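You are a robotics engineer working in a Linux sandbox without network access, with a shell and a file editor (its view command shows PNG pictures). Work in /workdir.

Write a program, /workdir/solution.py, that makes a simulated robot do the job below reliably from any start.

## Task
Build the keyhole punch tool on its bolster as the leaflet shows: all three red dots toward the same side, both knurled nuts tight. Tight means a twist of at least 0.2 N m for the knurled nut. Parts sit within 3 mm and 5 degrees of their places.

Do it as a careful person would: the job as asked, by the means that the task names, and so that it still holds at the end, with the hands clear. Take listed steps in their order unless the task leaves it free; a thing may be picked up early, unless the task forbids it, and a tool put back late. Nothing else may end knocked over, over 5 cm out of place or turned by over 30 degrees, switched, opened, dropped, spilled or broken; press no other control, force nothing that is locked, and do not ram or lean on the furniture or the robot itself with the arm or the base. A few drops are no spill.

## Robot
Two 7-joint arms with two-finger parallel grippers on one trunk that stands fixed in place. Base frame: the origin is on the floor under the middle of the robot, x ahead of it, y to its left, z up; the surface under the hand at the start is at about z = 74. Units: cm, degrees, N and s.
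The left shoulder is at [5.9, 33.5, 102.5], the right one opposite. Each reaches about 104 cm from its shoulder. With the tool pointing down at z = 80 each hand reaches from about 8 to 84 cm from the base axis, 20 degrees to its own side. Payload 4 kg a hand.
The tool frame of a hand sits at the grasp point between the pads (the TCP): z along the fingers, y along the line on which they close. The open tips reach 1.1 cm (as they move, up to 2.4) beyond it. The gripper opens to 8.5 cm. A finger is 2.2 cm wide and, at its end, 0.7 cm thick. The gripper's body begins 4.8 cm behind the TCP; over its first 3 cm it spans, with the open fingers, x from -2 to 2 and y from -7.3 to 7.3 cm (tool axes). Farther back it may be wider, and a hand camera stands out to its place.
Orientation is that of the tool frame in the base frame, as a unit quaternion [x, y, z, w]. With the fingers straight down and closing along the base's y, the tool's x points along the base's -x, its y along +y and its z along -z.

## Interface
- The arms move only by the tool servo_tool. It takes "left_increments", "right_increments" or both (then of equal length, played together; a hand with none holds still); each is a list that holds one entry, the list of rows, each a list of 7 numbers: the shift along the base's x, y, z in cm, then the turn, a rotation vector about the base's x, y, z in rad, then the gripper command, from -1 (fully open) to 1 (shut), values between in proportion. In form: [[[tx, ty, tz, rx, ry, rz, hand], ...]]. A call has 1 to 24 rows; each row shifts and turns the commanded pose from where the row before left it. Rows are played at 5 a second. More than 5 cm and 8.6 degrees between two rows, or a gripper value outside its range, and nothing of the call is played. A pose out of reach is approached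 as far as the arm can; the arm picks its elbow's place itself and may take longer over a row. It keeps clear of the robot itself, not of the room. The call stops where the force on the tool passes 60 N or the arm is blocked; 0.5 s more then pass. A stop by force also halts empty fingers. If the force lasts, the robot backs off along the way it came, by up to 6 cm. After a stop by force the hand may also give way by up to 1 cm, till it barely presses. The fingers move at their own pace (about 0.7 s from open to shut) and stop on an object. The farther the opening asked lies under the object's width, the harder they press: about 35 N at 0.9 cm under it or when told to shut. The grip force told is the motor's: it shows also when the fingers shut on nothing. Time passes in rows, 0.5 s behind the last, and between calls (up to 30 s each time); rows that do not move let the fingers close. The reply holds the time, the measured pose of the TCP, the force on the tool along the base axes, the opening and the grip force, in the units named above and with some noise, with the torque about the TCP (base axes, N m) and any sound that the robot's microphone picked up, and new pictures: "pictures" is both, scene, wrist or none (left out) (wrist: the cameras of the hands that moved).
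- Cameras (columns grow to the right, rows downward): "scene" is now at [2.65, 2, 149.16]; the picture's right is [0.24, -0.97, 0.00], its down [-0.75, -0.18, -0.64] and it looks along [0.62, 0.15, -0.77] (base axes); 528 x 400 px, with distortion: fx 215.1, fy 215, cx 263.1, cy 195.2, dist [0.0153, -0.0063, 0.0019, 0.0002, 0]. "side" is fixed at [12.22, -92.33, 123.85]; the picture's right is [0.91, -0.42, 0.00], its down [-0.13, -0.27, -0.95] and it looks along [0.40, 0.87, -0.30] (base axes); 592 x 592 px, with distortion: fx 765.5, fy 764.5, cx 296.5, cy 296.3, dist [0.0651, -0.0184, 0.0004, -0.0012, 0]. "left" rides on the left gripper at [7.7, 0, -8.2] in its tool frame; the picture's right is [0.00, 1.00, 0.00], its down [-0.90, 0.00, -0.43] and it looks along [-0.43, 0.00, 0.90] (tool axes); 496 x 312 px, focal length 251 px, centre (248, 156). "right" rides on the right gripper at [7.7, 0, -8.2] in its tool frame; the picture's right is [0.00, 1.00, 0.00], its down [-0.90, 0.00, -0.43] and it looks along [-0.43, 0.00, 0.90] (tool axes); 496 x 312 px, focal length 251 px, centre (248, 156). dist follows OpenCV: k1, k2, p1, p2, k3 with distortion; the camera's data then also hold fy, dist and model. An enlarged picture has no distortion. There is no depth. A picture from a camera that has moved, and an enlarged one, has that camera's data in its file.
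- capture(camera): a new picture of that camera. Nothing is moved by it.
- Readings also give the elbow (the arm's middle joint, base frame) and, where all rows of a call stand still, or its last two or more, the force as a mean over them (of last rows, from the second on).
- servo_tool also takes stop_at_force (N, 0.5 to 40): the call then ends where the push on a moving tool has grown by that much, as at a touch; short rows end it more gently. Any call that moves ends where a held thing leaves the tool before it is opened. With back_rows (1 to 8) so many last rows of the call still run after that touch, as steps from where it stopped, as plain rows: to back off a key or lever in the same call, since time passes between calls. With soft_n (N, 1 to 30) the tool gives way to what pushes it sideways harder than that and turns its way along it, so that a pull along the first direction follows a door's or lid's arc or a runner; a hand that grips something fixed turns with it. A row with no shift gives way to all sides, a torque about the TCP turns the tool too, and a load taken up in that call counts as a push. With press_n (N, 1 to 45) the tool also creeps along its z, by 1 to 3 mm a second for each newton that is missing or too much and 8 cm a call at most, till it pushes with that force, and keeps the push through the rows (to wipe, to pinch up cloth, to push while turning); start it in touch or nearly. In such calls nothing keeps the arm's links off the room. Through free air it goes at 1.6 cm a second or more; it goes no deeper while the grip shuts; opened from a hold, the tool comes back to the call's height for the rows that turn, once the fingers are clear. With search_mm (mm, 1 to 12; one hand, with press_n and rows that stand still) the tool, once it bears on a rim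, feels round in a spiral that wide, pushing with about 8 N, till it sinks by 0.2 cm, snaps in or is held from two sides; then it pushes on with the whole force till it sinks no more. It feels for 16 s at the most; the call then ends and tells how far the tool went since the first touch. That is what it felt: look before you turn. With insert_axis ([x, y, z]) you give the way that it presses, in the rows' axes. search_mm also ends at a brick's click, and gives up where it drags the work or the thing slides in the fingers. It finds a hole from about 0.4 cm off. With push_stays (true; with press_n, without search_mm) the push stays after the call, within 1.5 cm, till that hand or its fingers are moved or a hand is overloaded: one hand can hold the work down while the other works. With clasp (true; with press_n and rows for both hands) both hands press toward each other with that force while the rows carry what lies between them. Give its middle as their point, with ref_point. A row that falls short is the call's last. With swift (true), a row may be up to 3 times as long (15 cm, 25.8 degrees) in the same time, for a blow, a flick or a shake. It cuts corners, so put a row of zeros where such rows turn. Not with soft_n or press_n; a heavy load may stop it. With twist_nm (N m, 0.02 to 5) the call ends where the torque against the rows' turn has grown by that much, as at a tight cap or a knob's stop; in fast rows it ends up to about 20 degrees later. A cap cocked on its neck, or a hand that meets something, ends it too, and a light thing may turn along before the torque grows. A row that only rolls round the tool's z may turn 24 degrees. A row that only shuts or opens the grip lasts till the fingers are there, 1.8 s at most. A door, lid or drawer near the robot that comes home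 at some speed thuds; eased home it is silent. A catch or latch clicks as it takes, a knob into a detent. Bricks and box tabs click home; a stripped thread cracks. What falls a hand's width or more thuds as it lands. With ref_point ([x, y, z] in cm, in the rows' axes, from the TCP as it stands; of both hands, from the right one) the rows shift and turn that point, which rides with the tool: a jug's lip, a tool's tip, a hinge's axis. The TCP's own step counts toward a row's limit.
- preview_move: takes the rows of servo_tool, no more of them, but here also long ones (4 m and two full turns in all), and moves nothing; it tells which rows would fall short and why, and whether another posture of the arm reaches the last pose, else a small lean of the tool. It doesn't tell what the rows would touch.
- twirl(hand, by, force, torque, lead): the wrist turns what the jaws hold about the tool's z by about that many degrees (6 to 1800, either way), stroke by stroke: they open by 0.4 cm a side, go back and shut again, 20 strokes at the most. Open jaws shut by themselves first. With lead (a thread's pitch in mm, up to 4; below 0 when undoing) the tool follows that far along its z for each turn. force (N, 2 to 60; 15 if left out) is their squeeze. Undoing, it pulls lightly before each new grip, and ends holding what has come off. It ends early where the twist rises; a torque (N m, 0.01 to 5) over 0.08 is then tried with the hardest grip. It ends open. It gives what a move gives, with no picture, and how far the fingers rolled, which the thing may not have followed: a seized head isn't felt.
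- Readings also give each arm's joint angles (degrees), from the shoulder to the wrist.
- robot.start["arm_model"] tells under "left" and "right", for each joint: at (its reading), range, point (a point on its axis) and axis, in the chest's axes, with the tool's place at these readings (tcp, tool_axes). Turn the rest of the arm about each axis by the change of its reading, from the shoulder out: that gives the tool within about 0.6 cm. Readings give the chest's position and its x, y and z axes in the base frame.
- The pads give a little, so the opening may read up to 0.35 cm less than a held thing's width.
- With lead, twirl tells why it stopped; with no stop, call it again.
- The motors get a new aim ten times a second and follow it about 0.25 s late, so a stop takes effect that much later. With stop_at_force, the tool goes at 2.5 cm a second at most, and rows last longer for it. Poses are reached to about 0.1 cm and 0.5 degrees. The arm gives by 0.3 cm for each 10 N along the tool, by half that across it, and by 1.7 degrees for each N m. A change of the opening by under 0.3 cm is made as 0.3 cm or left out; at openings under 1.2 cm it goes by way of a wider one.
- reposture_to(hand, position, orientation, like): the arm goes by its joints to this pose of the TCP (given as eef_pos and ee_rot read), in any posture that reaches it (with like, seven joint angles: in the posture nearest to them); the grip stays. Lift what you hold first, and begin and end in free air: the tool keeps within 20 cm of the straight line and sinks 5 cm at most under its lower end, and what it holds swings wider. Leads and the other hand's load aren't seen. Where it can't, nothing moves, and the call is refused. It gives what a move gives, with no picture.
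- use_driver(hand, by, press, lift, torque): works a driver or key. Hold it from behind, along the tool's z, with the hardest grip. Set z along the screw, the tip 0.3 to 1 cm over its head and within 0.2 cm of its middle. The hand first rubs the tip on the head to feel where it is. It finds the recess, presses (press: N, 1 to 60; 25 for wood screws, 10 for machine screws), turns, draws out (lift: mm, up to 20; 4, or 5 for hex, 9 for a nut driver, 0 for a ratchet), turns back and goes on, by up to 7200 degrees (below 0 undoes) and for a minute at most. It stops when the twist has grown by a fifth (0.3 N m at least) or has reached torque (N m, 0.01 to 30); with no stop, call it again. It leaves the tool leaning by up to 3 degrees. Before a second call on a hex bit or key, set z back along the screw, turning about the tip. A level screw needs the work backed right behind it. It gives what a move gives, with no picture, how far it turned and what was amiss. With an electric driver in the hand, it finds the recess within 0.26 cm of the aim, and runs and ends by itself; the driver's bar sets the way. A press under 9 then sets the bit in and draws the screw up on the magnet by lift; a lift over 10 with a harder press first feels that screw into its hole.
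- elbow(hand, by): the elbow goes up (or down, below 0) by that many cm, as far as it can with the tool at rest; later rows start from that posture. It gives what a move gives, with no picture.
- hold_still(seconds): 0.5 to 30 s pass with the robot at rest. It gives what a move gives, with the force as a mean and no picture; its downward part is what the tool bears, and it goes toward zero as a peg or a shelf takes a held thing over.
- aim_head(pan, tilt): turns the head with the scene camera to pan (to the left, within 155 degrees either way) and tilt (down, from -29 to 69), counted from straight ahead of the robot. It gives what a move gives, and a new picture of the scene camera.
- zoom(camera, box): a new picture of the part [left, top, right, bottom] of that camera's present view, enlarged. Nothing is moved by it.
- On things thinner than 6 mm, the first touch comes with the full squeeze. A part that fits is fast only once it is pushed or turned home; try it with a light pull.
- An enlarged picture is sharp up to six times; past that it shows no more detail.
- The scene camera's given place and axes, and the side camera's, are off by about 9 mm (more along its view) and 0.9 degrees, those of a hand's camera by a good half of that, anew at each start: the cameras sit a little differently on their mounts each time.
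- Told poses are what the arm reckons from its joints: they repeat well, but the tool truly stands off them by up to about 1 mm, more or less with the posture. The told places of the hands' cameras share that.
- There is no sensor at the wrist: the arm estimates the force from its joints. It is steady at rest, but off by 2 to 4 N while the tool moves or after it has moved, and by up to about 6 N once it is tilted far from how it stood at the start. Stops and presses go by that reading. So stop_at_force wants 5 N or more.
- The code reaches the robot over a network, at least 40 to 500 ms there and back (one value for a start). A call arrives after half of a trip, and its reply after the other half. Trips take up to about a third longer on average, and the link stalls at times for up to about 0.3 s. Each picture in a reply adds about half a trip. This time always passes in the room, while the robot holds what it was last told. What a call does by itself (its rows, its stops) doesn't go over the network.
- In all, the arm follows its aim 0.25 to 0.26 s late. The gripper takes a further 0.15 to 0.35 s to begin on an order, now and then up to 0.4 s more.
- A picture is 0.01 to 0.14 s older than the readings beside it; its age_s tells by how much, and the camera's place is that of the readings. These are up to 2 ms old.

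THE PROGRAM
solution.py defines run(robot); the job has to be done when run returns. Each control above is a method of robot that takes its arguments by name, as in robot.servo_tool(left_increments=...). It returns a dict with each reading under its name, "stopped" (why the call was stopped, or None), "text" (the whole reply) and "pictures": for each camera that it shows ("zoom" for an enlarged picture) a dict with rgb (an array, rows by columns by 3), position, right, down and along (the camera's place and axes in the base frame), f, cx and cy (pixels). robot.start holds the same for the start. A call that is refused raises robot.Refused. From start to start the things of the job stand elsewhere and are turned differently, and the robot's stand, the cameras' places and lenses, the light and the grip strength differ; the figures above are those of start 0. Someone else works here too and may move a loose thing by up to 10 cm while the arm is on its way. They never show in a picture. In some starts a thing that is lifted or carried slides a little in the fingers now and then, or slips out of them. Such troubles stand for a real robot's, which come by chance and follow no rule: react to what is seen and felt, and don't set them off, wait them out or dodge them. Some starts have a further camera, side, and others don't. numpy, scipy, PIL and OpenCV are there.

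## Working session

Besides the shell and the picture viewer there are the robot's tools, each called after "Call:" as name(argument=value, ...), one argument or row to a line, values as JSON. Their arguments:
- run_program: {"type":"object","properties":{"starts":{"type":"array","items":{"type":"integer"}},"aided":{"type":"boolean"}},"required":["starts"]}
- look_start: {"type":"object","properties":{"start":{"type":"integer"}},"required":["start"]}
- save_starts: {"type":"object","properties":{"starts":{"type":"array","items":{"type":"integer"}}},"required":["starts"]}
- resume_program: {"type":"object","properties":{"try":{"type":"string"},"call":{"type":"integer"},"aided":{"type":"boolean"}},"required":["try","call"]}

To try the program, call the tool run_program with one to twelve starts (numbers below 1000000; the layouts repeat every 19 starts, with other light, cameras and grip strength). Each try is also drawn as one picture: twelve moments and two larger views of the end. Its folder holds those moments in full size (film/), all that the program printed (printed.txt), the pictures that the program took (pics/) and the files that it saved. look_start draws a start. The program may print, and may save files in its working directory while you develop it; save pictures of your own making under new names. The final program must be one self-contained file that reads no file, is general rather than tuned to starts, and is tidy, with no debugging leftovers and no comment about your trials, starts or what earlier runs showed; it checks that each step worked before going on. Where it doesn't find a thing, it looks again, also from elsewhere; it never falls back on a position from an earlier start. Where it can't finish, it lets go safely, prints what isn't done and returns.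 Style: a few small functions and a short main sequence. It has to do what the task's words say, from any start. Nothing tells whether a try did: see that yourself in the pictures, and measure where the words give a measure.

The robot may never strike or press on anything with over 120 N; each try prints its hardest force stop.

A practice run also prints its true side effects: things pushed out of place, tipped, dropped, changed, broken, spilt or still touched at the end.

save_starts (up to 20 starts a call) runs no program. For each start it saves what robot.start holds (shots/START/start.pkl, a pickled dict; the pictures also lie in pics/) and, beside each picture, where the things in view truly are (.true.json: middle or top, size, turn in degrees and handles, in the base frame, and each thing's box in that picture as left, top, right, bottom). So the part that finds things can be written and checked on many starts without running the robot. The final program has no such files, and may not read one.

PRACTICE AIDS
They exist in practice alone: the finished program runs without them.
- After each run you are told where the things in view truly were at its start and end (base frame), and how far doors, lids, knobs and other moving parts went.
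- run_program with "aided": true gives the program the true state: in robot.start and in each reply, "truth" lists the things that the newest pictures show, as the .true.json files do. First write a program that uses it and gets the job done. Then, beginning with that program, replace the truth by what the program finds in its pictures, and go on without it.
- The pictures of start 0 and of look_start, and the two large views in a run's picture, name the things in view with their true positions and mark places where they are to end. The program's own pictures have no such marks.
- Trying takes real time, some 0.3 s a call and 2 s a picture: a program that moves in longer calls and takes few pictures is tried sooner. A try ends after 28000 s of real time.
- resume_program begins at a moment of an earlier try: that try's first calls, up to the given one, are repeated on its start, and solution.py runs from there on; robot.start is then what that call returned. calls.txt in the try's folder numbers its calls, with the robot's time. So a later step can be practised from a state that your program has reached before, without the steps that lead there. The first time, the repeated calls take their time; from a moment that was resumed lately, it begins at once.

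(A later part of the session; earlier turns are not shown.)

Call:
run_program(
  starts=[98,99,100,101,102,103,104,105,106,107],
)

```text
start 98: the program ran to its end; ended at 1467 s after 409 calls; force stops 0; side effects: none; picture: runs/059_start98/film.png
truly, at the start (base frame, cm): keyhole die middle [51.6, -25.3, 77.9], turned -100.0 degrees; keyhole punch middle [38.6, -13.1, 76.5], turned -12.0 degrees; stripper plate middle [34.9, 28.7, 74.4], turned 33.0 degrees; punch plate middle [58.2, 27.7, 75.9], turned -88.0 degrees; shank plate middle [74.4, 27.1, 75.9], turned 130.0 degrees; guide pillar middle [67.9, -16.4, 79.0], turned -100.0 degrees; round die middle [53.7, -13.8, 77.9], turned -100.0 degrees; stock guide middle [75.9, -11.6, 74.5], turned -12.0 degrees; die spring middle [60.8, -15.1, 78.3], turned -100.0 degrees; round punch middle [44.6, -4.1, 76.5], turned -138.0 degrees; guide pillar middle [66.8, -22.1, 79.0], turned -100.0 degrees; round die middle [52.7, -19.5, 77.9], turned -100.0 degrees; stock guide middle [71.0, 9.9, 74.5], turned 72.0 degrees; die spring middle [59.7, -20.8, 78.3], turned -100.0 degrees; round punch middle [81.2, -29.7, 76.5], turned 60.0 degrees; knurled nut middle [50.6, -31.0, 77.4], turned -100.0 degrees
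truly, at the end (base frame, cm): keyhole die middle [58.0, 4.5, 76.5], turned -90.0 degrees; keyhole punch middle [57.9, 4.5, 80.9], turned -90.0 degrees; stripper plate middle [58.0, 4.6, 78.3], turned -90.0 degrees; punch plate middle [57.9, 4.5, 83.6], turned -90.0 degrees; shank plate middle [57.9, 4.5, 85.3], turned 90.0 degrees; guide pillar middle [58.0, 12.8, 79.1], turned -78.0 degrees; round die middle [58.0, 7.7, 76.5], turned -30.0 degrees; stock guide middle [58.0, -0.7, 77.3], turned 90.0 degrees; die spring middle [58.0, 12.8, 80.2], turned -75.0 degrees; round punch middle [57.9, 7.7, 80.9], turned -168.0 degrees; guide pillar middle [58.0, -3.6, 79.1], turned -78.0 degrees; round die middle [58.0, 1.3, 76.5], turned -30.0 degrees; stock guide middle [58.0, 9.7, 77.3], turned 90.0 degrees; die spring middle [58.0, -3.6, 80.2], turned -89.0 degrees; round punch middle [57.9, 1.3, 80.9], turned 151.0 degrees; knurled nut middle [57.9, -0.7, 84.8], turned -81.0 degrees
A nut is tight, at about 0.30 N m.
A nut is tight, at about 0.31 N m.

start 99: the program ran to its end; ended at 1446 s after 441 calls; force stops 0; side effects: none; picture: runs/059_start99/film.png
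truly, at the start (base frame, cm): keyhole die middle [54.9, -20.6, 77.9], turned -97.0 degrees; keyhole punch middle [83.8, -14.2, 76.5], turned -116.0 degrees; stripper plate middle [47.0, 33.0, 74.4], turned 121.0 degrees; punch plate middle [61.8, 32.7, 75.9], turned 105.0 degrees; shank plate middle [75.9, 44.7, 75.9], turned -97.0 degrees; guide pillar middle [70.5, -10.8, 79.0], turned -97.0 degrees; round die middle [56.2, -9.1, 77.9], turned -97.0 degrees; stock guide middle [73.6, 28.6, 74.5], turned 144.0 degrees; die spring middle [63.4, -9.9, 78.3], turned -97.0 degrees; round punch middle [42.8, -2.4, 76.5], turned -18.0 degrees; guide pillar middle [69.9, -16.5, 79.0], turned -97.0 degrees; round die middle [55.6, -14.8, 77.9], turned -97.0 degrees; stock guide middle [70.5, 9.2, 74.5], turned -45.0 degrees; die spring middle [62.7, -15.7, 78.3], turned -97.0 degrees; round punch middle [38.7, -12.7, 76.5], turned 119.0 degrees; knurled nut middle [54.2, -26.4, 77.4], turned -97.0 degrees
truly, at the end (base frame, cm): keyhole die middle [58.0, 9.5, 76.5], turned -90.0 degrees; keyhole punch middle [58.0, 9.6, 80.9], turned -91.0 degrees; stripper plate middle [58.1, 9.6, 78.3], turned 90.0 degrees; punch plate middle [58.0, 9.6, 83.6], turned 90.0 degrees; shank plate middle [58.0, 9.6, 85.3], turned -90.0 degrees; guide pillar middle [58.0, 17.8, 79.1], turned -79.0 degrees; round die middle [58.0, 12.7, 76.5], turned -149.0 degrees; stock guide middle [58.0, 14.8, 77.3], turned 90.0 degrees; die spring middle [58.1, 17.8, 80.2], turned -74.0 degrees; round punch middle [57.9, 12.8, 80.9], turned -48.0 degrees; guide pillar middle [58.0, 1.4, 79.1], turned -79.0 degrees; round die middle [58.0, 6.3, 76.5], turned -30.0 degrees; stock guide middle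 [58.0, 4.3, 77.3], turned -90.0 degrees; die spring middle [58.1, 1.4, 80.2], turned -90.0 degrees; round punch middle [58.0, 6.4, 80.9], turned 103.0 degrees; knurled nut middle [58.0, 4.4, 84.8], turned -90.0 degrees
Trying again, as the die spring is not where it was seen.
A nut is tight, at about 0.33 N m.
A nut is tight, at about 0.31 N m.

start 100: the program ran to its end; ended at 1421 s after 448 calls; force stops 0; side effects: none; picture: runs/059_start100/film.png
truly, at the start (base frame, cm): keyhole die middle [56.9, -24.2, 77.9], turned -83.0 degrees; keyhole punch middle [42.3, -21.5, 76.5], turned 68.0 degrees; stripper plate middle [35.3, 22.3, 74.4], turned -55.0 degrees; punch plate middle [52.4, 29.0, 75.9], turned -120.0 degrees; shank plate middle [67.2, 21.8, 75.9], turned 112.0 degrees; guide pillar middle [69.8, -11.0, 79.0], turned -83.0 degrees; round die middle [55.5, -12.7, 77.9], turned -83.0 degrees; stock guide middle [75.3, 9.4, 74.5], turned 33.0 degrees; die spring middle [62.6, -11.9, 78.3], turned -83.0 degrees; round punch middle [47.1, -22.8, 76.5], turned 150.0 degrees; guide pillar middle [70.5, -16.8, 79.0], turned -83.0 degrees; round die middle [56.2, -18.5, 77.9], turned -83.0 degrees; stock guide middle [44.1, -0.2, 74.5], turned 175.0 degrees; die spring middle [63.3, -17.6, 78.3], turned -83.0 degrees; round punch middle [75.5, -0.8, 76.5], turned -1.0 degrees; knurled nut middle [57.6, -30.0, 77.4], turned -83.0 degrees
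truly, at the end (base frame, cm): keyhole die middle [58.0, 4.5, 76.5], turned -90.0 degrees; keyhole punch middle [57.9, 4.6, 80.9], turned -90.0 degrees; stripper plate middle [58.0, 4.6, 78.3], turned -90.0 degrees; punch plate middle [57.9, 4.6, 83.6], turned 90.0 degrees; shank plate middle [57.9, 4.6, 85.3], turned 90.0 degrees; guide pillar middle [58.0, 12.8, 79.1], turned -56.0 degrees; round die middle [58.0, 7.7, 76.5], turned -15.0 degrees; stock guide middle [58.0, 9.7, 77.3], turned -90.0 degrees; die spring middle [58.0, 12.8, 80.2], turned -59.0 degrees; round punch middle [57.9, 1.4, 80.9], turned -149.0 degrees; guide pillar middle [58.0, -3.6, 79.1], turned -79.0 degrees; round die middle [58.0, 1.3, 76.5], turned -15.0 degrees; stock guide middle [58.0, -0.7, 77.3], turned 90.0 degrees; die spring middle [58.0, -3.5, 80.2], turned -76.0 degrees; round punch middle [57.9, 7.8, 80.9], turned 44.0 degrees; knurled nut middle [57.9, -0.6, 84.8], turned -82.0 degrees
A nut is tight, at about 0.28 N m.
A nut is tight, at about 0.29 N m.

start 101: the program ran to its end; ended at 1287 s after 404 calls; force stops 0; side effects: none; picture: runs/059_start101/film.png
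truly, at the start (base frame, cm): keyhole die middle [53.4, -24.7, 77.9], turned -92.0 degrees; keyhole punch middle [70.1, -1.2, 76.5], turned 71.0 degrees; stripper plate middle [52.4, 32.9, 74.4], turned 94.0 degrees; punch plate middle [66.3, 31.7, 75.9], turned -65.0 degrees; shank plate middle [43.1, 16.0, 75.9], turned 3.0 degrees; guide pillar middle [68.1, -13.6, 79.0], turned -92.0 degrees; round die middle [53.7, -13.1, 77.9], turned -92.0 degrees; stock guide middle [71.7, 13.0, 74.5], turned 2.0 degrees; die spring middle [60.9, -13.3, 78.3], turned -92.0 degrees; round punch middle [78.6, -23.8, 76.5], turned 76.0 degrees; guide pillar middle [67.9, -19.4, 79.0], turned -92.0 degrees; round die middle [53.5, -18.9, 77.9], turned -92.0 degrees; stock guide middle [39.4, 1.7, 74.5], turned -28.0 degrees; die spring middle [60.7, -19.1, 78.3], turned -92.0 degrees; round punch middle [79.2, -19.8, 76.5], turned 118.0 degrees; knurled nut middle [53.2, -30.5, 77.4], turned -92.0 degrees
truly, at the end (base frame, cm): keyhole die middle [58.0, 4.5, 76.5], turned -90.0 degrees; keyhole punch middle [57.9, 4.6, 80.9], turned -90.0 degrees; stripper plate middle [58.0, 4.6, 78.3], turned 90.0 degrees; punch plate middle [58.0, 4.6, 83.6], turned -90.0 degrees; shank plate middle [57.9, 4.6, 85.3], turned -90.0 degrees; guide pillar middle [58.0, 12.8, 79.1], turned -56.0 degrees; round die middle [58.0, 7.7, 76.5], turned -30.0 degrees; stock guide middle [58.0, 9.8, 77.3], turned 90.0 degrees; die spring middle [58.0, 12.8, 80.2], turned -60.0 degrees; round punch middle [57.9, 1.4, 80.9], turned 151.0 degrees; guide pillar middle [58.0, -3.6, 79.1], turned -79.0 degrees; round die middle [58.0, 1.3, 76.5], turned -15.0 degrees; stock guide middle [58.0,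 -0.7, 77.3], turned -90.0 degrees; die spring middle [58.0, -3.5, 80.2], turned -75.0 degrees; round punch middle [57.9, 7.8, 80.9], turned 179.0 degrees; knurled nut middle [58.0, -0.6, 84.8], turned -72.0 degrees
Trying again, as the stock guide is not where it was seen.
A nut is tight, at about 0.33 N m.
A nut is tight, at about 0.33 N m.

start 102: the program ran to its end; ended at 1561 s after 438 calls; force stops 0; side effects: none; picture: runs/059_start102/film.png
truly, at the start (base frame, cm): keyhole die middle [50.8, -21.8, 77.9], turned -90.0 degrees; keyhole punch middle [79.4, -1.7, 76.5], turned 80.0 degrees; stripper plate middle [51.7, 12.1, 74.4], turned 88.0 degrees; punch plate middle [45.5, 37.6, 75.9], turned 12.0 degrees; shank plate middle [63.8, 34.9, 75.9], turned -64.0 degrees; guide pillar middle [65.3, -10.4, 79.0], turned -90.0 degrees; round die middle [50.9, -10.2, 77.9], turned -90.0 degrees; stock guide middle [73.9, 3.7, 74.5], turned -175.0 degrees; die spring middle [58.1, -10.3, 78.3], turned -90.0 degrees; round punch middle [83.5, -32.4, 76.5], turned 137.0 degrees; guide pillar middle [65.2, -16.2, 79.0], turned -90.0 degrees; round die middle [50.8, -16.0, 77.9], turned -90.0 degrees; stock guide middle [44.9, -1.8, 74.5], turned 74.0 degrees; die spring middle [58.0, -16.1, 78.3], turned -90.0 degrees; round punch middle [79.8, -5.5, 76.5], turned 180.0 degrees; knurled nut middle [50.7, -27.6, 77.4], turned -90.0 degrees
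truly, at the end (base frame, cm): keyhole die middle [63.0, 9.5, 76.5], turned -90.0 degrees; keyhole punch middle [63.0, 9.6, 80.9], turned -90.0 degrees; stripper plate middle [63.1, 9.6, 78.3], turned 90.0 degrees; punch plate middle [63.0, 9.6, 83.6], turned -90.0 degrees; shank plate middle [63.0, 9.7, 85.3], turned -90.0 degrees; guide pillar middle [63.0, 17.8, 79.1], turned -79.0 degrees; round die middle [63.0, 12.7, 76.5], turned -135.0 degrees; stock guide middle [63.0, 14.8, 77.3], turned 90.0 degrees; die spring middle [63.1, 17.7, 80.2], turned -60.0 degrees; round punch middle [63.0, 6.4, 80.9], turned -132.0 degrees; guide pillar middle [63.0, 1.4, 79.1], turned -79.0 degrees; round die middle [63.0, 6.3, 76.5], turned -134.0 degrees; stock guide middle [63.0, 4.3, 77.3], turned 90.0 degrees; die spring middle [63.1, 1.4, 80.2], turned -75.0 degrees; round punch middle [63.0, 12.8, 80.9], turned -120.0 degrees; knurled nut middle [63.0, 4.4, 84.8], turned -87.0 degrees
A nut is tight, at about 0.31 N m.
A nut is tight, at about 0.27 N m.

start 103: the program ran to its end; ended at 1509 s after 443 calls; force stops 0; side effects: none; picture: runs/059_start103/film.png
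truly, at the start (base frame, cm): keyhole die middle [58.4, -15.8, 77.9], turned -88.0 degrees; keyhole punch middle [43.0, 6.3, 76.5], turned -95.0 degrees; stripper plate middle [53.3, 44.4, 74.4], turned -7.0 degrees; punch plate middle [72.2, 16.8, 75.9], turned 100.0 degrees; shank plate middle [77.1, 41.0, 75.9], turned -9.0 degrees; guide pillar middle [72.4, -3.8, 79.0], turned -88.0 degrees; round die middle [58.0, -4.2, 77.9], turned -88.0 degrees; stock guide middle [43.2, 16.6, 74.5], turned -124.0 degrees; die spring middle [65.2, -4.0, 78.3], turned -88.0 degrees; round punch middle [49.7, -15.2, 76.5], turned 9.0 degrees; guide pillar middle [72.6, -9.6, 79.0], turned -88.0 degrees; round die middle [58.2, -10.0, 77.9], turned -88.0 degrees; stock guide middle [78.5, 18.1, 74.5], turned 1.0 degrees; die spring middle [65.4, -9.8, 78.3], turned -88.0 degrees; round punch middle [49.7, 8.3, 76.5], turned -172.0 degrees; knurled nut middle [58.5, -21.6, 77.4], turned -88.0 degrees
truly, at the end (base frame, cm): keyhole die middle [58.0, 14.5, 76.5], turned -90.0 degrees; keyhole punch middle [58.0, 14.6, 80.9], turned -90.0 degrees; stripper plate middle [58.1, 14.6, 78.3], turned -90.0 degrees; punch plate middle [58.0, 14.6, 83.6], turned 90.0 degrees; shank plate middle [58.0, 14.6, 85.3], turned -90.0 degrees; guide pillar middle [58.0, 22.8, 79.1], turned -79.0 degrees; round die middle [58.0, 17.7, 76.5], turned -135.0 degrees; stock guide middle [58.0, 9.3, 77.3], turned -90.0 degrees; die spring middle [58.1, 22.8, 80.2], turned -74.0 degrees; round punch middle [58.0, 11.4, 80.9], turned -22.0 degrees; guide pillar middle [58.0, 6.4, 79.1], turned -79.0 degrees; round die middle [58.0, 11.4, 76.5], turned -30.0 degrees; stock guide middle [58.0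, 19.8, 77.3], turned -90.0 degrees; die spring middle [58.1, 6.4, 80.2], turned -75.0 degrees; round punch middle [58.0, 17.8, 80.9], turned 143.0 degrees; knurled nut middle [58.0, 9.4, 84.8], turned -80.0 degrees
A nut is tight, at about 0.32 N m.
A nut is tight, at about 0.30 N m.

start 104: the program ran to its end; ended at 1416 s after 407 calls; force stops 0; side effects: none; picture: runs/059_start104/film.png
truly, at the start (base frame, cm): keyhole die middle [59.0, -25.7, 77.9], turned -88.0 degrees; keyhole punch middle [42.0, -24.9, 76.5], turned 84.0 degrees; stripper plate middle [36.4, 24.4, 74.4], turned 48.0 degrees; punch plate middle [53.2, 32.9, 75.9], turned -63.0 degrees; shank plate middle [77.3, 38.6, 75.9], turned -149.0 degrees; guide pillar middle [73.0, -13.7, 79.0], turned -88.0 degrees; round die middle [58.6, -14.1, 77.9], turned -88.0 degrees; stock guide middle [66.9, 7.3, 74.5], turned 165.0 degrees; die spring middle [65.8, -13.9, 78.3], turned -88.0 degrees; round punch middle [69.6, -34.7, 76.5], turned 78.0 degrees; guide pillar middle [73.2, -19.5, 79.0], turned -88.0 degrees; round die middle [58.8, -19.9, 77.9], turned -88.0 degrees; stock guide middle [73.1, -1.9, 74.5], turned -18.0 degrees; die spring middle [66.0, -19.7, 78.3], turned -88.0 degrees; round punch middle [78.6, 0.3, 76.5], turned -29.0 degrees; knurled nut middle [59.1, -31.5, 77.4], turned -88.0 degrees
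truly, at the end (base frame, cm): keyhole die middle [58.0, 4.6, 76.5], turned -90.0 degrees; keyhole punch middle [57.9, 4.6, 80.9], turned -90.0 degrees; stripper plate middle [58.0, 4.6, 78.3], turned 90.0 degrees; punch plate middle [57.9, 4.6, 83.6], turned -90.0 degrees; shank plate middle [58.0, 4.6, 85.3], turned 90.0 degrees; guide pillar middle [58.0, 12.8, 79.1], turned -56.0 degrees; round die middle [58.0, 7.7, 76.5], turned -15.0 degrees; stock guide middle [58.0, 9.7, 77.3], turned 90.0 degrees; die spring middle [58.1, 12.8, 80.2], turned -60.0 degrees; round punch middle [57.9, 1.4, 80.9], turned 153.0 degrees; guide pillar middle [58.0, -3.6, 79.1], turned -79.0 degrees; round die middle [58.0, 1.3, 76.5], turned -15.0 degrees; stock guide middle [58.0, -0.7, 77.3], turned -90.0 degrees; die spring middle [58.1, -3.6, 80.2], turned -74.0 degrees; round punch middle [57.9, 7.8, 80.9], turned 17.0 degrees; knurled nut middle [57.9, -0.6, 84.8], turned -91.0 degrees
A nut is tight, at about 0.31 N m.
A nut is tight, at about 0.32 N m.

start 105: the program ran to its end; ended at 1406 s after 411 calls; force stops 0; side effects: none; picture: runs/059_start105/film.png
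truly, at the start (base frame, cm): keyhole die middle [56.5, -17.7, 77.9], turned -91.0 degrees; keyhole punch middle [52.0, -20.6, 76.5], turned 2.0 degrees; stripper plate middle [48.9, 34.6, 74.4], turned -135.0 degrees; punch plate middle [69.8, 34.8, 75.9], turned 42.0 degrees; shank plate middle [47.9, 16.0, 75.9], turned 151.0 degrees; guide pillar middle [71.0, -6.2, 79.0], turned -91.0 degrees; round die middle [56.6, -6.1, 77.9], turned -91.0 degrees; stock guide middle [44.4, 6.2, 74.5], turned 52.0 degrees; die spring middle [63.8, -6.1, 78.3], turned -91.0 degrees; round punch middle [79.7, 7.9, 76.5], turned -159.0 degrees; guide pillar middle [70.9, -12.0, 79.0], turned -91.0 degrees; round die middle [56.5, -11.9, 77.9], turned -91.0 degrees; stock guide middle [84.3, -23.8, 74.5], turned 66.0 degrees; die spring middle [63.7, -11.9, 78.3], turned -91.0 degrees; round punch middle [45.8, -10.5, 76.5], turned -126.0 degrees; knurled nut middle [56.4, -23.5, 77.4], turned -91.0 degrees
truly, at the end (base frame, cm): keyhole die middle [63.0, 9.5, 76.5], turned -90.0 degrees; keyhole punch middle [63.0, 9.6, 80.9], turned -90.0 degrees; stripper plate middle [63.1, 9.6, 78.3], turned 90.0 degrees; punch plate middle [63.0, 9.6, 83.6], turned -90.0 degrees; shank plate middle [63.0, 9.6, 85.3], turned 90.0 degrees; guide pillar middle [63.0, 17.8, 79.1], turned -79.0 degrees; round die middle [63.0, 12.7, 76.5], turned -149.0 degrees; stock guide middle [63.0, 14.8, 77.3], turned 90.0 degrees; die spring middle [63.1, 17.8, 80.2], turned -74.0 degrees; round punch middle [63.0, 12.8, 80.9], turned 125.0 degrees; guide pillar middle [63.1, 1.4, 79.1], turned -79.0 degrees; round die middle [63.0, 6.3, 76.5], turned -136.0 degrees; stock guide middle [63.0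, 4.3, 77.3], turned 90.0 degrees; die spring middle [63.1, 1.4, 80.2], turned -75.0 degrees; round punch middle [63.0, 6.4, 80.9], turned -156.0 degrees; knurled nut middle [63.0, 4.4, 84.8], turned -82.0 degrees
A nut is tight, at about 0.31 N m.
A nut is tight, at about 0.32 N m.

start 106: the program ran to its end; ended at 1473 s after 439 calls; force stops 0; side effects: none; picture: runs/059_start106/film.png
truly, at the start (base frame, cm): keyhole die middle [56.2, -32.8, 77.9], turned -88.0 degrees; keyhole punch middle [81.4, 2.6, 76.5], turned 154.0 degrees; stripper plate middle [43.4, 14.9, 74.4], turned -142.0 degrees; punch plate middle [74.2, 27.7, 75.9], turned -116.0 degrees; shank plate middle [60.8, 21.3, 75.9], turned -67.0 degrees; guide pillar middle [70.2, -20.7, 79.0], turned -88.0 degrees; round die middle [55.8, -21.2, 77.9], turned -88.0 degrees; stock guide middle [80.7, -17.4, 74.5], turned 146.0 degrees; die spring middle [63.0, -20.9, 78.3], turned -88.0 degrees; round punch middle [46.3, -24.9, 76.5], turned 93.0 degrees; guide pillar middle [70.4, -26.5, 79.0], turned -88.0 degrees; round die middle [56.0, -27.0, 77.9], turned -88.0 degrees; stock guide middle [73.6, -2.6, 74.5], turned -23.0 degrees; die spring middle [63.2, -26.7, 78.3], turned -88.0 degrees; round punch middle [82.2, -2.5, 76.5], turned 10.0 degrees; knurled nut middle [56.4, -38.6, 77.4], turned -88.0 degrees
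truly, at the end (base frame, cm): keyhole die middle [63.0, -0.5, 76.5], turned -90.0 degrees; keyhole punch middle [63.0, -0.5, 80.9], turned -90.0 degrees; stripper plate middle [63.1, -0.4, 78.3], turned -90.0 degrees; punch plate middle [63.0, -0.5, 83.6], turned 90.0 degrees; shank plate middle [63.0, -0.5, 85.3], turned -90.0 degrees; guide pillar middle [63.0, 7.7, 79.1], turned -79.0 degrees; round die middle [63.0, 2.7, 76.5], turned -15.0 degrees; stock guide middle [63.0, -5.7, 77.3], turned -90.0 degrees; die spring middle [63.1, 7.8, 80.2], turned -75.0 degrees; round punch middle [63.0, -3.7, 80.9], turned 154.0 degrees; guide pillar middle [63.0, -8.7, 79.1], turned -56.0 degrees; round die middle [63.0, -3.7, 76.5], turned 0.0 degrees; stock guide middle [63.0, 4.7, 77.3], turned -90.0 degrees; die spring middle [63.1, -8.6, 80.2], turned -60.0 degrees; round punch middle [62.9, 2.7, 80.9], turned 66.0 degrees; knurled nut middle [63.0, -5.7, 84.8], turned -96.0 degrees
A nut is tight, at about 0.28 N m.
A nut is tight, at about 0.30 N m.

start 107: the program ran to its end; ended at 1406 s after 415 calls; force stops 0; side effects: none; picture: runs/059_start107/film.png
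truly, at the start (base frame, cm): keyhole die middle [54.3, -25.2, 77.9], turned -90.0 degrees; keyhole punch middle [44.0, -24.4, 76.5], turned 30.0 degrees; stripper plate middle [38.4, 27.0, 74.4], turned -141.0 degrees; punch plate middle [57.4, 28.3, 75.9], turned -104.0 degrees; shank plate middle [70.2, 23.7, 75.9], turned -60.0 degrees; guide pillar middle [68.7, -13.6, 79.0], turned -90.0 degrees; round die middle [54.3, -13.6, 77.9], turned -90.0 degrees; stock guide middle [76.5, -9.9, 74.5], turned 155.0 degrees; die spring middle [61.5, -13.6, 78.3], turned -90.0 degrees; round punch middle [74.5, -16.8, 76.5], turned -48.0 degrees; guide pillar middle [68.7, -19.4, 79.0], turned -90.0 degrees; round die middle [54.3, -19.4, 77.9], turned -90.0 degrees; stock guide middle [76.1, 5.9, 74.5], turned 115.0 degrees; die spring middle [61.5, -19.4, 78.3], turned -90.0 degrees; round punch middle [41.6, -4.0, 76.5], turned -151.0 degrees; knurled nut middle [54.3, -31.0, 77.4], turned -90.0 degrees
truly, at the end (base frame, cm): keyhole die middle [58.0, 4.5, 76.5], turned -90.0 degrees; keyhole punch middle [57.9, 4.6, 80.9], turned -90.0 degrees; stripper plate middle [58.0, 4.6, 78.3], turned 90.0 degrees; punch plate middle [57.9, 4.5, 83.6], turned 90.0 degrees; shank plate middle [57.9, 4.5, 85.3], turned -90.0 degrees; guide pillar middle [58.0, 12.8, 79.1], turned -56.0 degrees; round die middle [58.0, 7.7, 76.5], turned -15.0 degrees; stock guide middle [58.0, -0.6, 77.3], turned 90.0 degrees; die spring middle [58.0, 12.8, 80.2], turned -60.0 degrees; round punch middle [57.9, 1.3, 80.9], turned 28.0 degrees; guide pillar middle [58.0, -3.6, 79.1], turned -79.0 degrees; round die middle [58.0, 1.3, 76.5], turned -15.0 degrees; stock guide middle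 [58.0, 9.7, 77.3], turned 90.0 degrees; die spring middle [58.0, -3.5, 80.2], turned -75.0 degrees; round punch middle [57.9, 7.7, 80.9], turned 179.0 degrees; knurled nut middle [57.9, -0.7, 84.8], turned -77.0 degrees
Trying again, as the stripper plate slipped out of the fingers.
A nut is tight, at about 0.32 N m.
A nut is tight, at about 0.32 N m.
```

```bash
cd /workdir; md5sum solution.py solution_059.py; ls runs/059_start98 runs/059_start98/film; ls runs/059_start98/pics | tail -12; cat mont.py; for s in 99 101 107; do echo == $s; grep -niE "left the tool|thud|sound|blocked" runs/059_start$s/calls.txt | head; done; tail -5 runs/059_start98/calls.txt | cut -c1-250
```

```text
2466f3ef65eadb2faf8f7bedffb8b62e  solution.py
2466f3ef65eadb2faf8f7bedffb8b62e  solution_059.py
runs/059_start98:
calls.txt
film
film.png
pics
printed.txt
solution.py

runs/059_start98/film:
00_0s.png
01_49s.png
02_88s.png
03_111s.png
04_197s.png
05_290s.png
06_401s.png
07_554s.png
08_830s.png
09_1028s.png
10_1274s.png
11_1467s.png
380_zoom.json
380_zoom.png
424_zoom.json
424_zoom.png
448_zoom.json
448_zoom.png
449_zoom.json
449_zoom.png
459_zoom.json
459_zoom.png
460_zoom.json
460_zoom.png
import sys,cv2,numpy as np
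# usage: mont.py out cols scale files...
out,cols,sc=sys.argv[1],int(sys.argv[2]),float(sys.argv[3])
import os
if os.path.exists(out): os.remove(out)
ims=[]
for f in sys.argv[4:]:
    im=cv2.imread(f)
    im=cv2.resize(im,None,fx=sc,fy=sc,interpolation=cv2.INTER_CUBIC if sc>1 else cv2.INTER_AREA)
    cv2.putText(im,f.split('/')[-1][:-4],(3,12),0,0.4,(0,255,255),1)
    ims.append(im)
h=max(i.shape[0] for i in ims);w=max(i.shape[1] for i in ims)
rows=(len(ims)+cols-1)//cols
M=np.zeros((rows*h,cols*w,3),np.uint8)
for k,im in enumerate(ims):
    M[k//cols*h:k//cols*h+im.shape[0],k%cols*w:k%cols*w+im.shape[1]]=im
cv2.imwrite(out,M)
== 99
== 101
== 107
405 1457.1 s servo_tool
406 1459.8 s servo_tool
407 1460.1 s zoom
408 1460.7 s zoom
409 1466.4 s servo_tool
```

View /workdir/runs/059_start107/film.png

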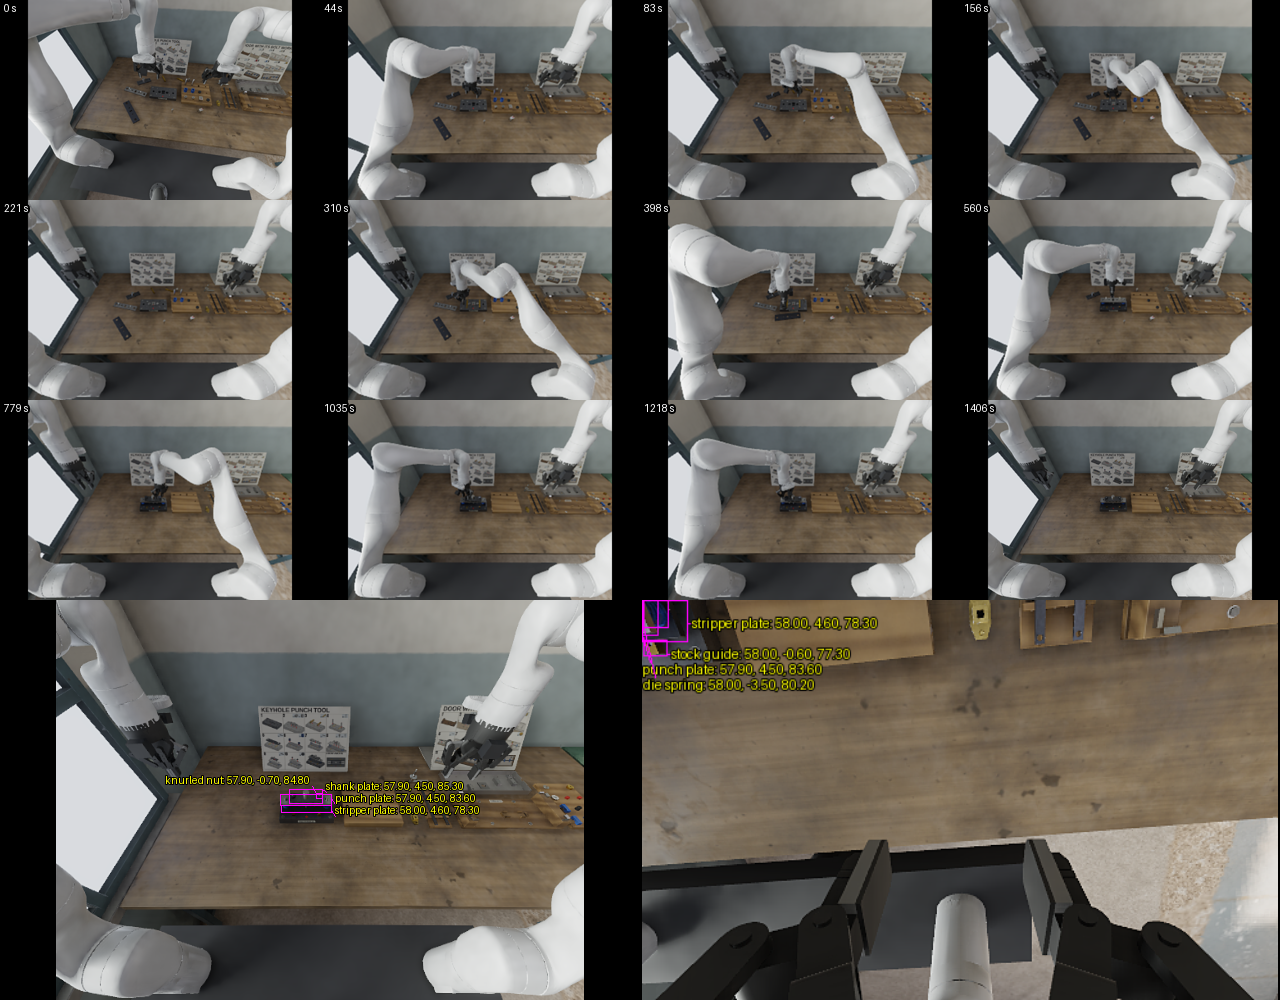

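```bash
cd /workdir && mkdir -p /tmp/last && rm -f /tmp/last/* && for s in 98 99 100 101 102 103 104 105 106 107; do f=$(ls runs/059_start$s/pics/*_zoom.png | sort -V | tail -2 | head -1); cp $f /tmp/last/s$(printf %03d $s).png; done; python3 mont.py /tmp/last.png 3 0.9 /tmp/last/*.png; python3 -c "import cv2;print(cv2.imread('/tmp/last.png').shape)"
```

```text
(1124, 1338, 3)
```

View /tmp/last.png

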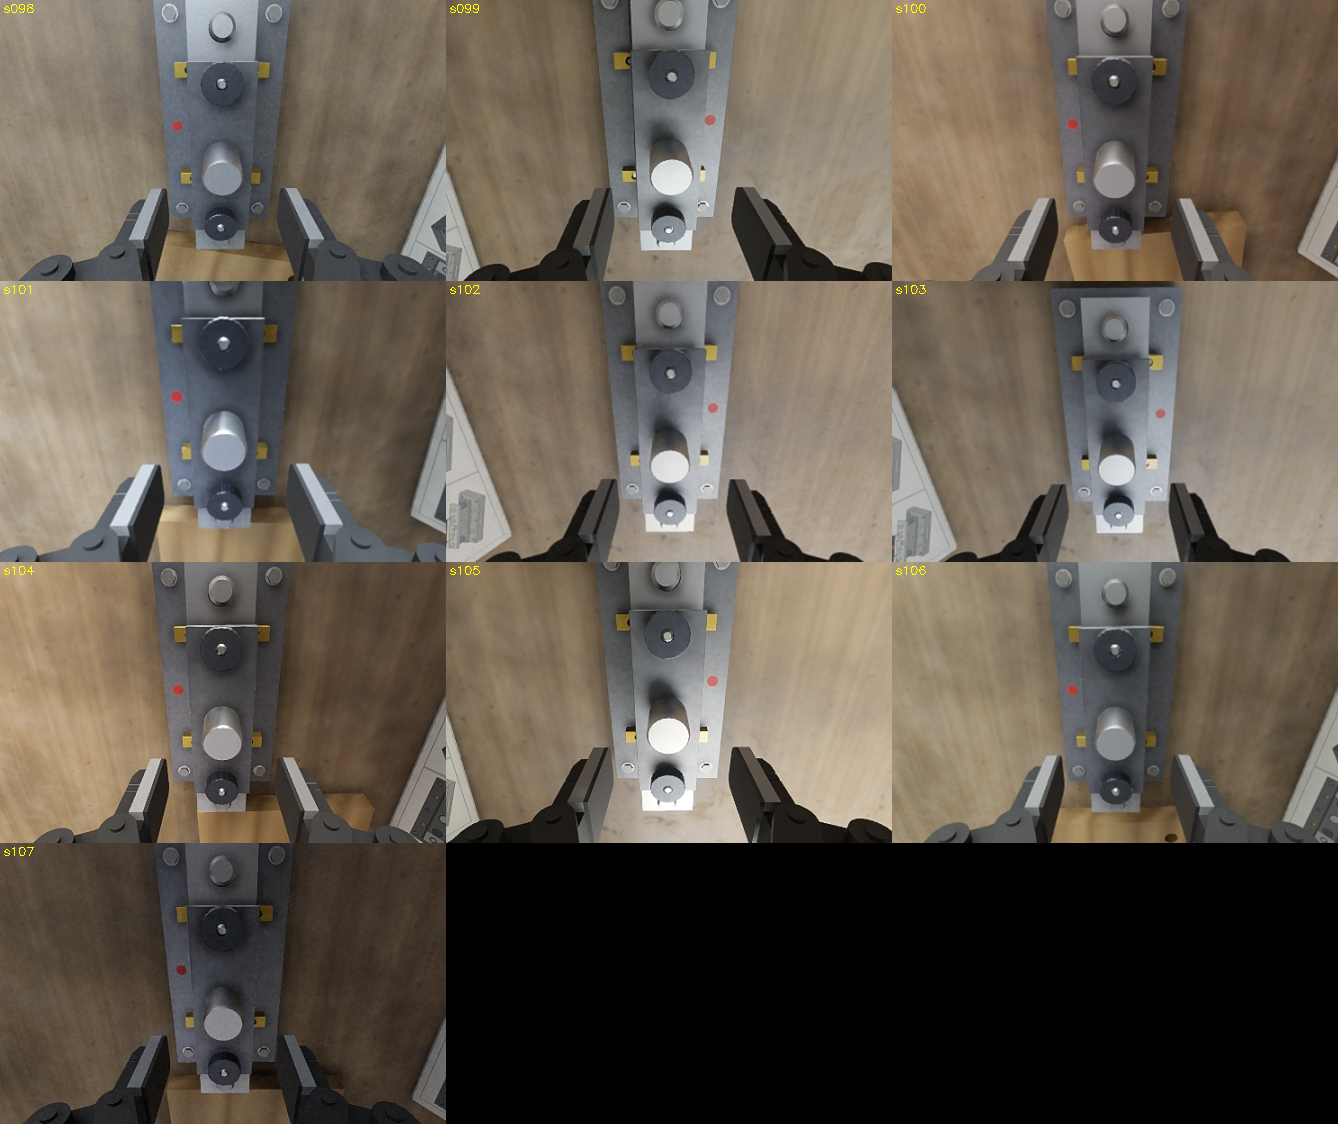

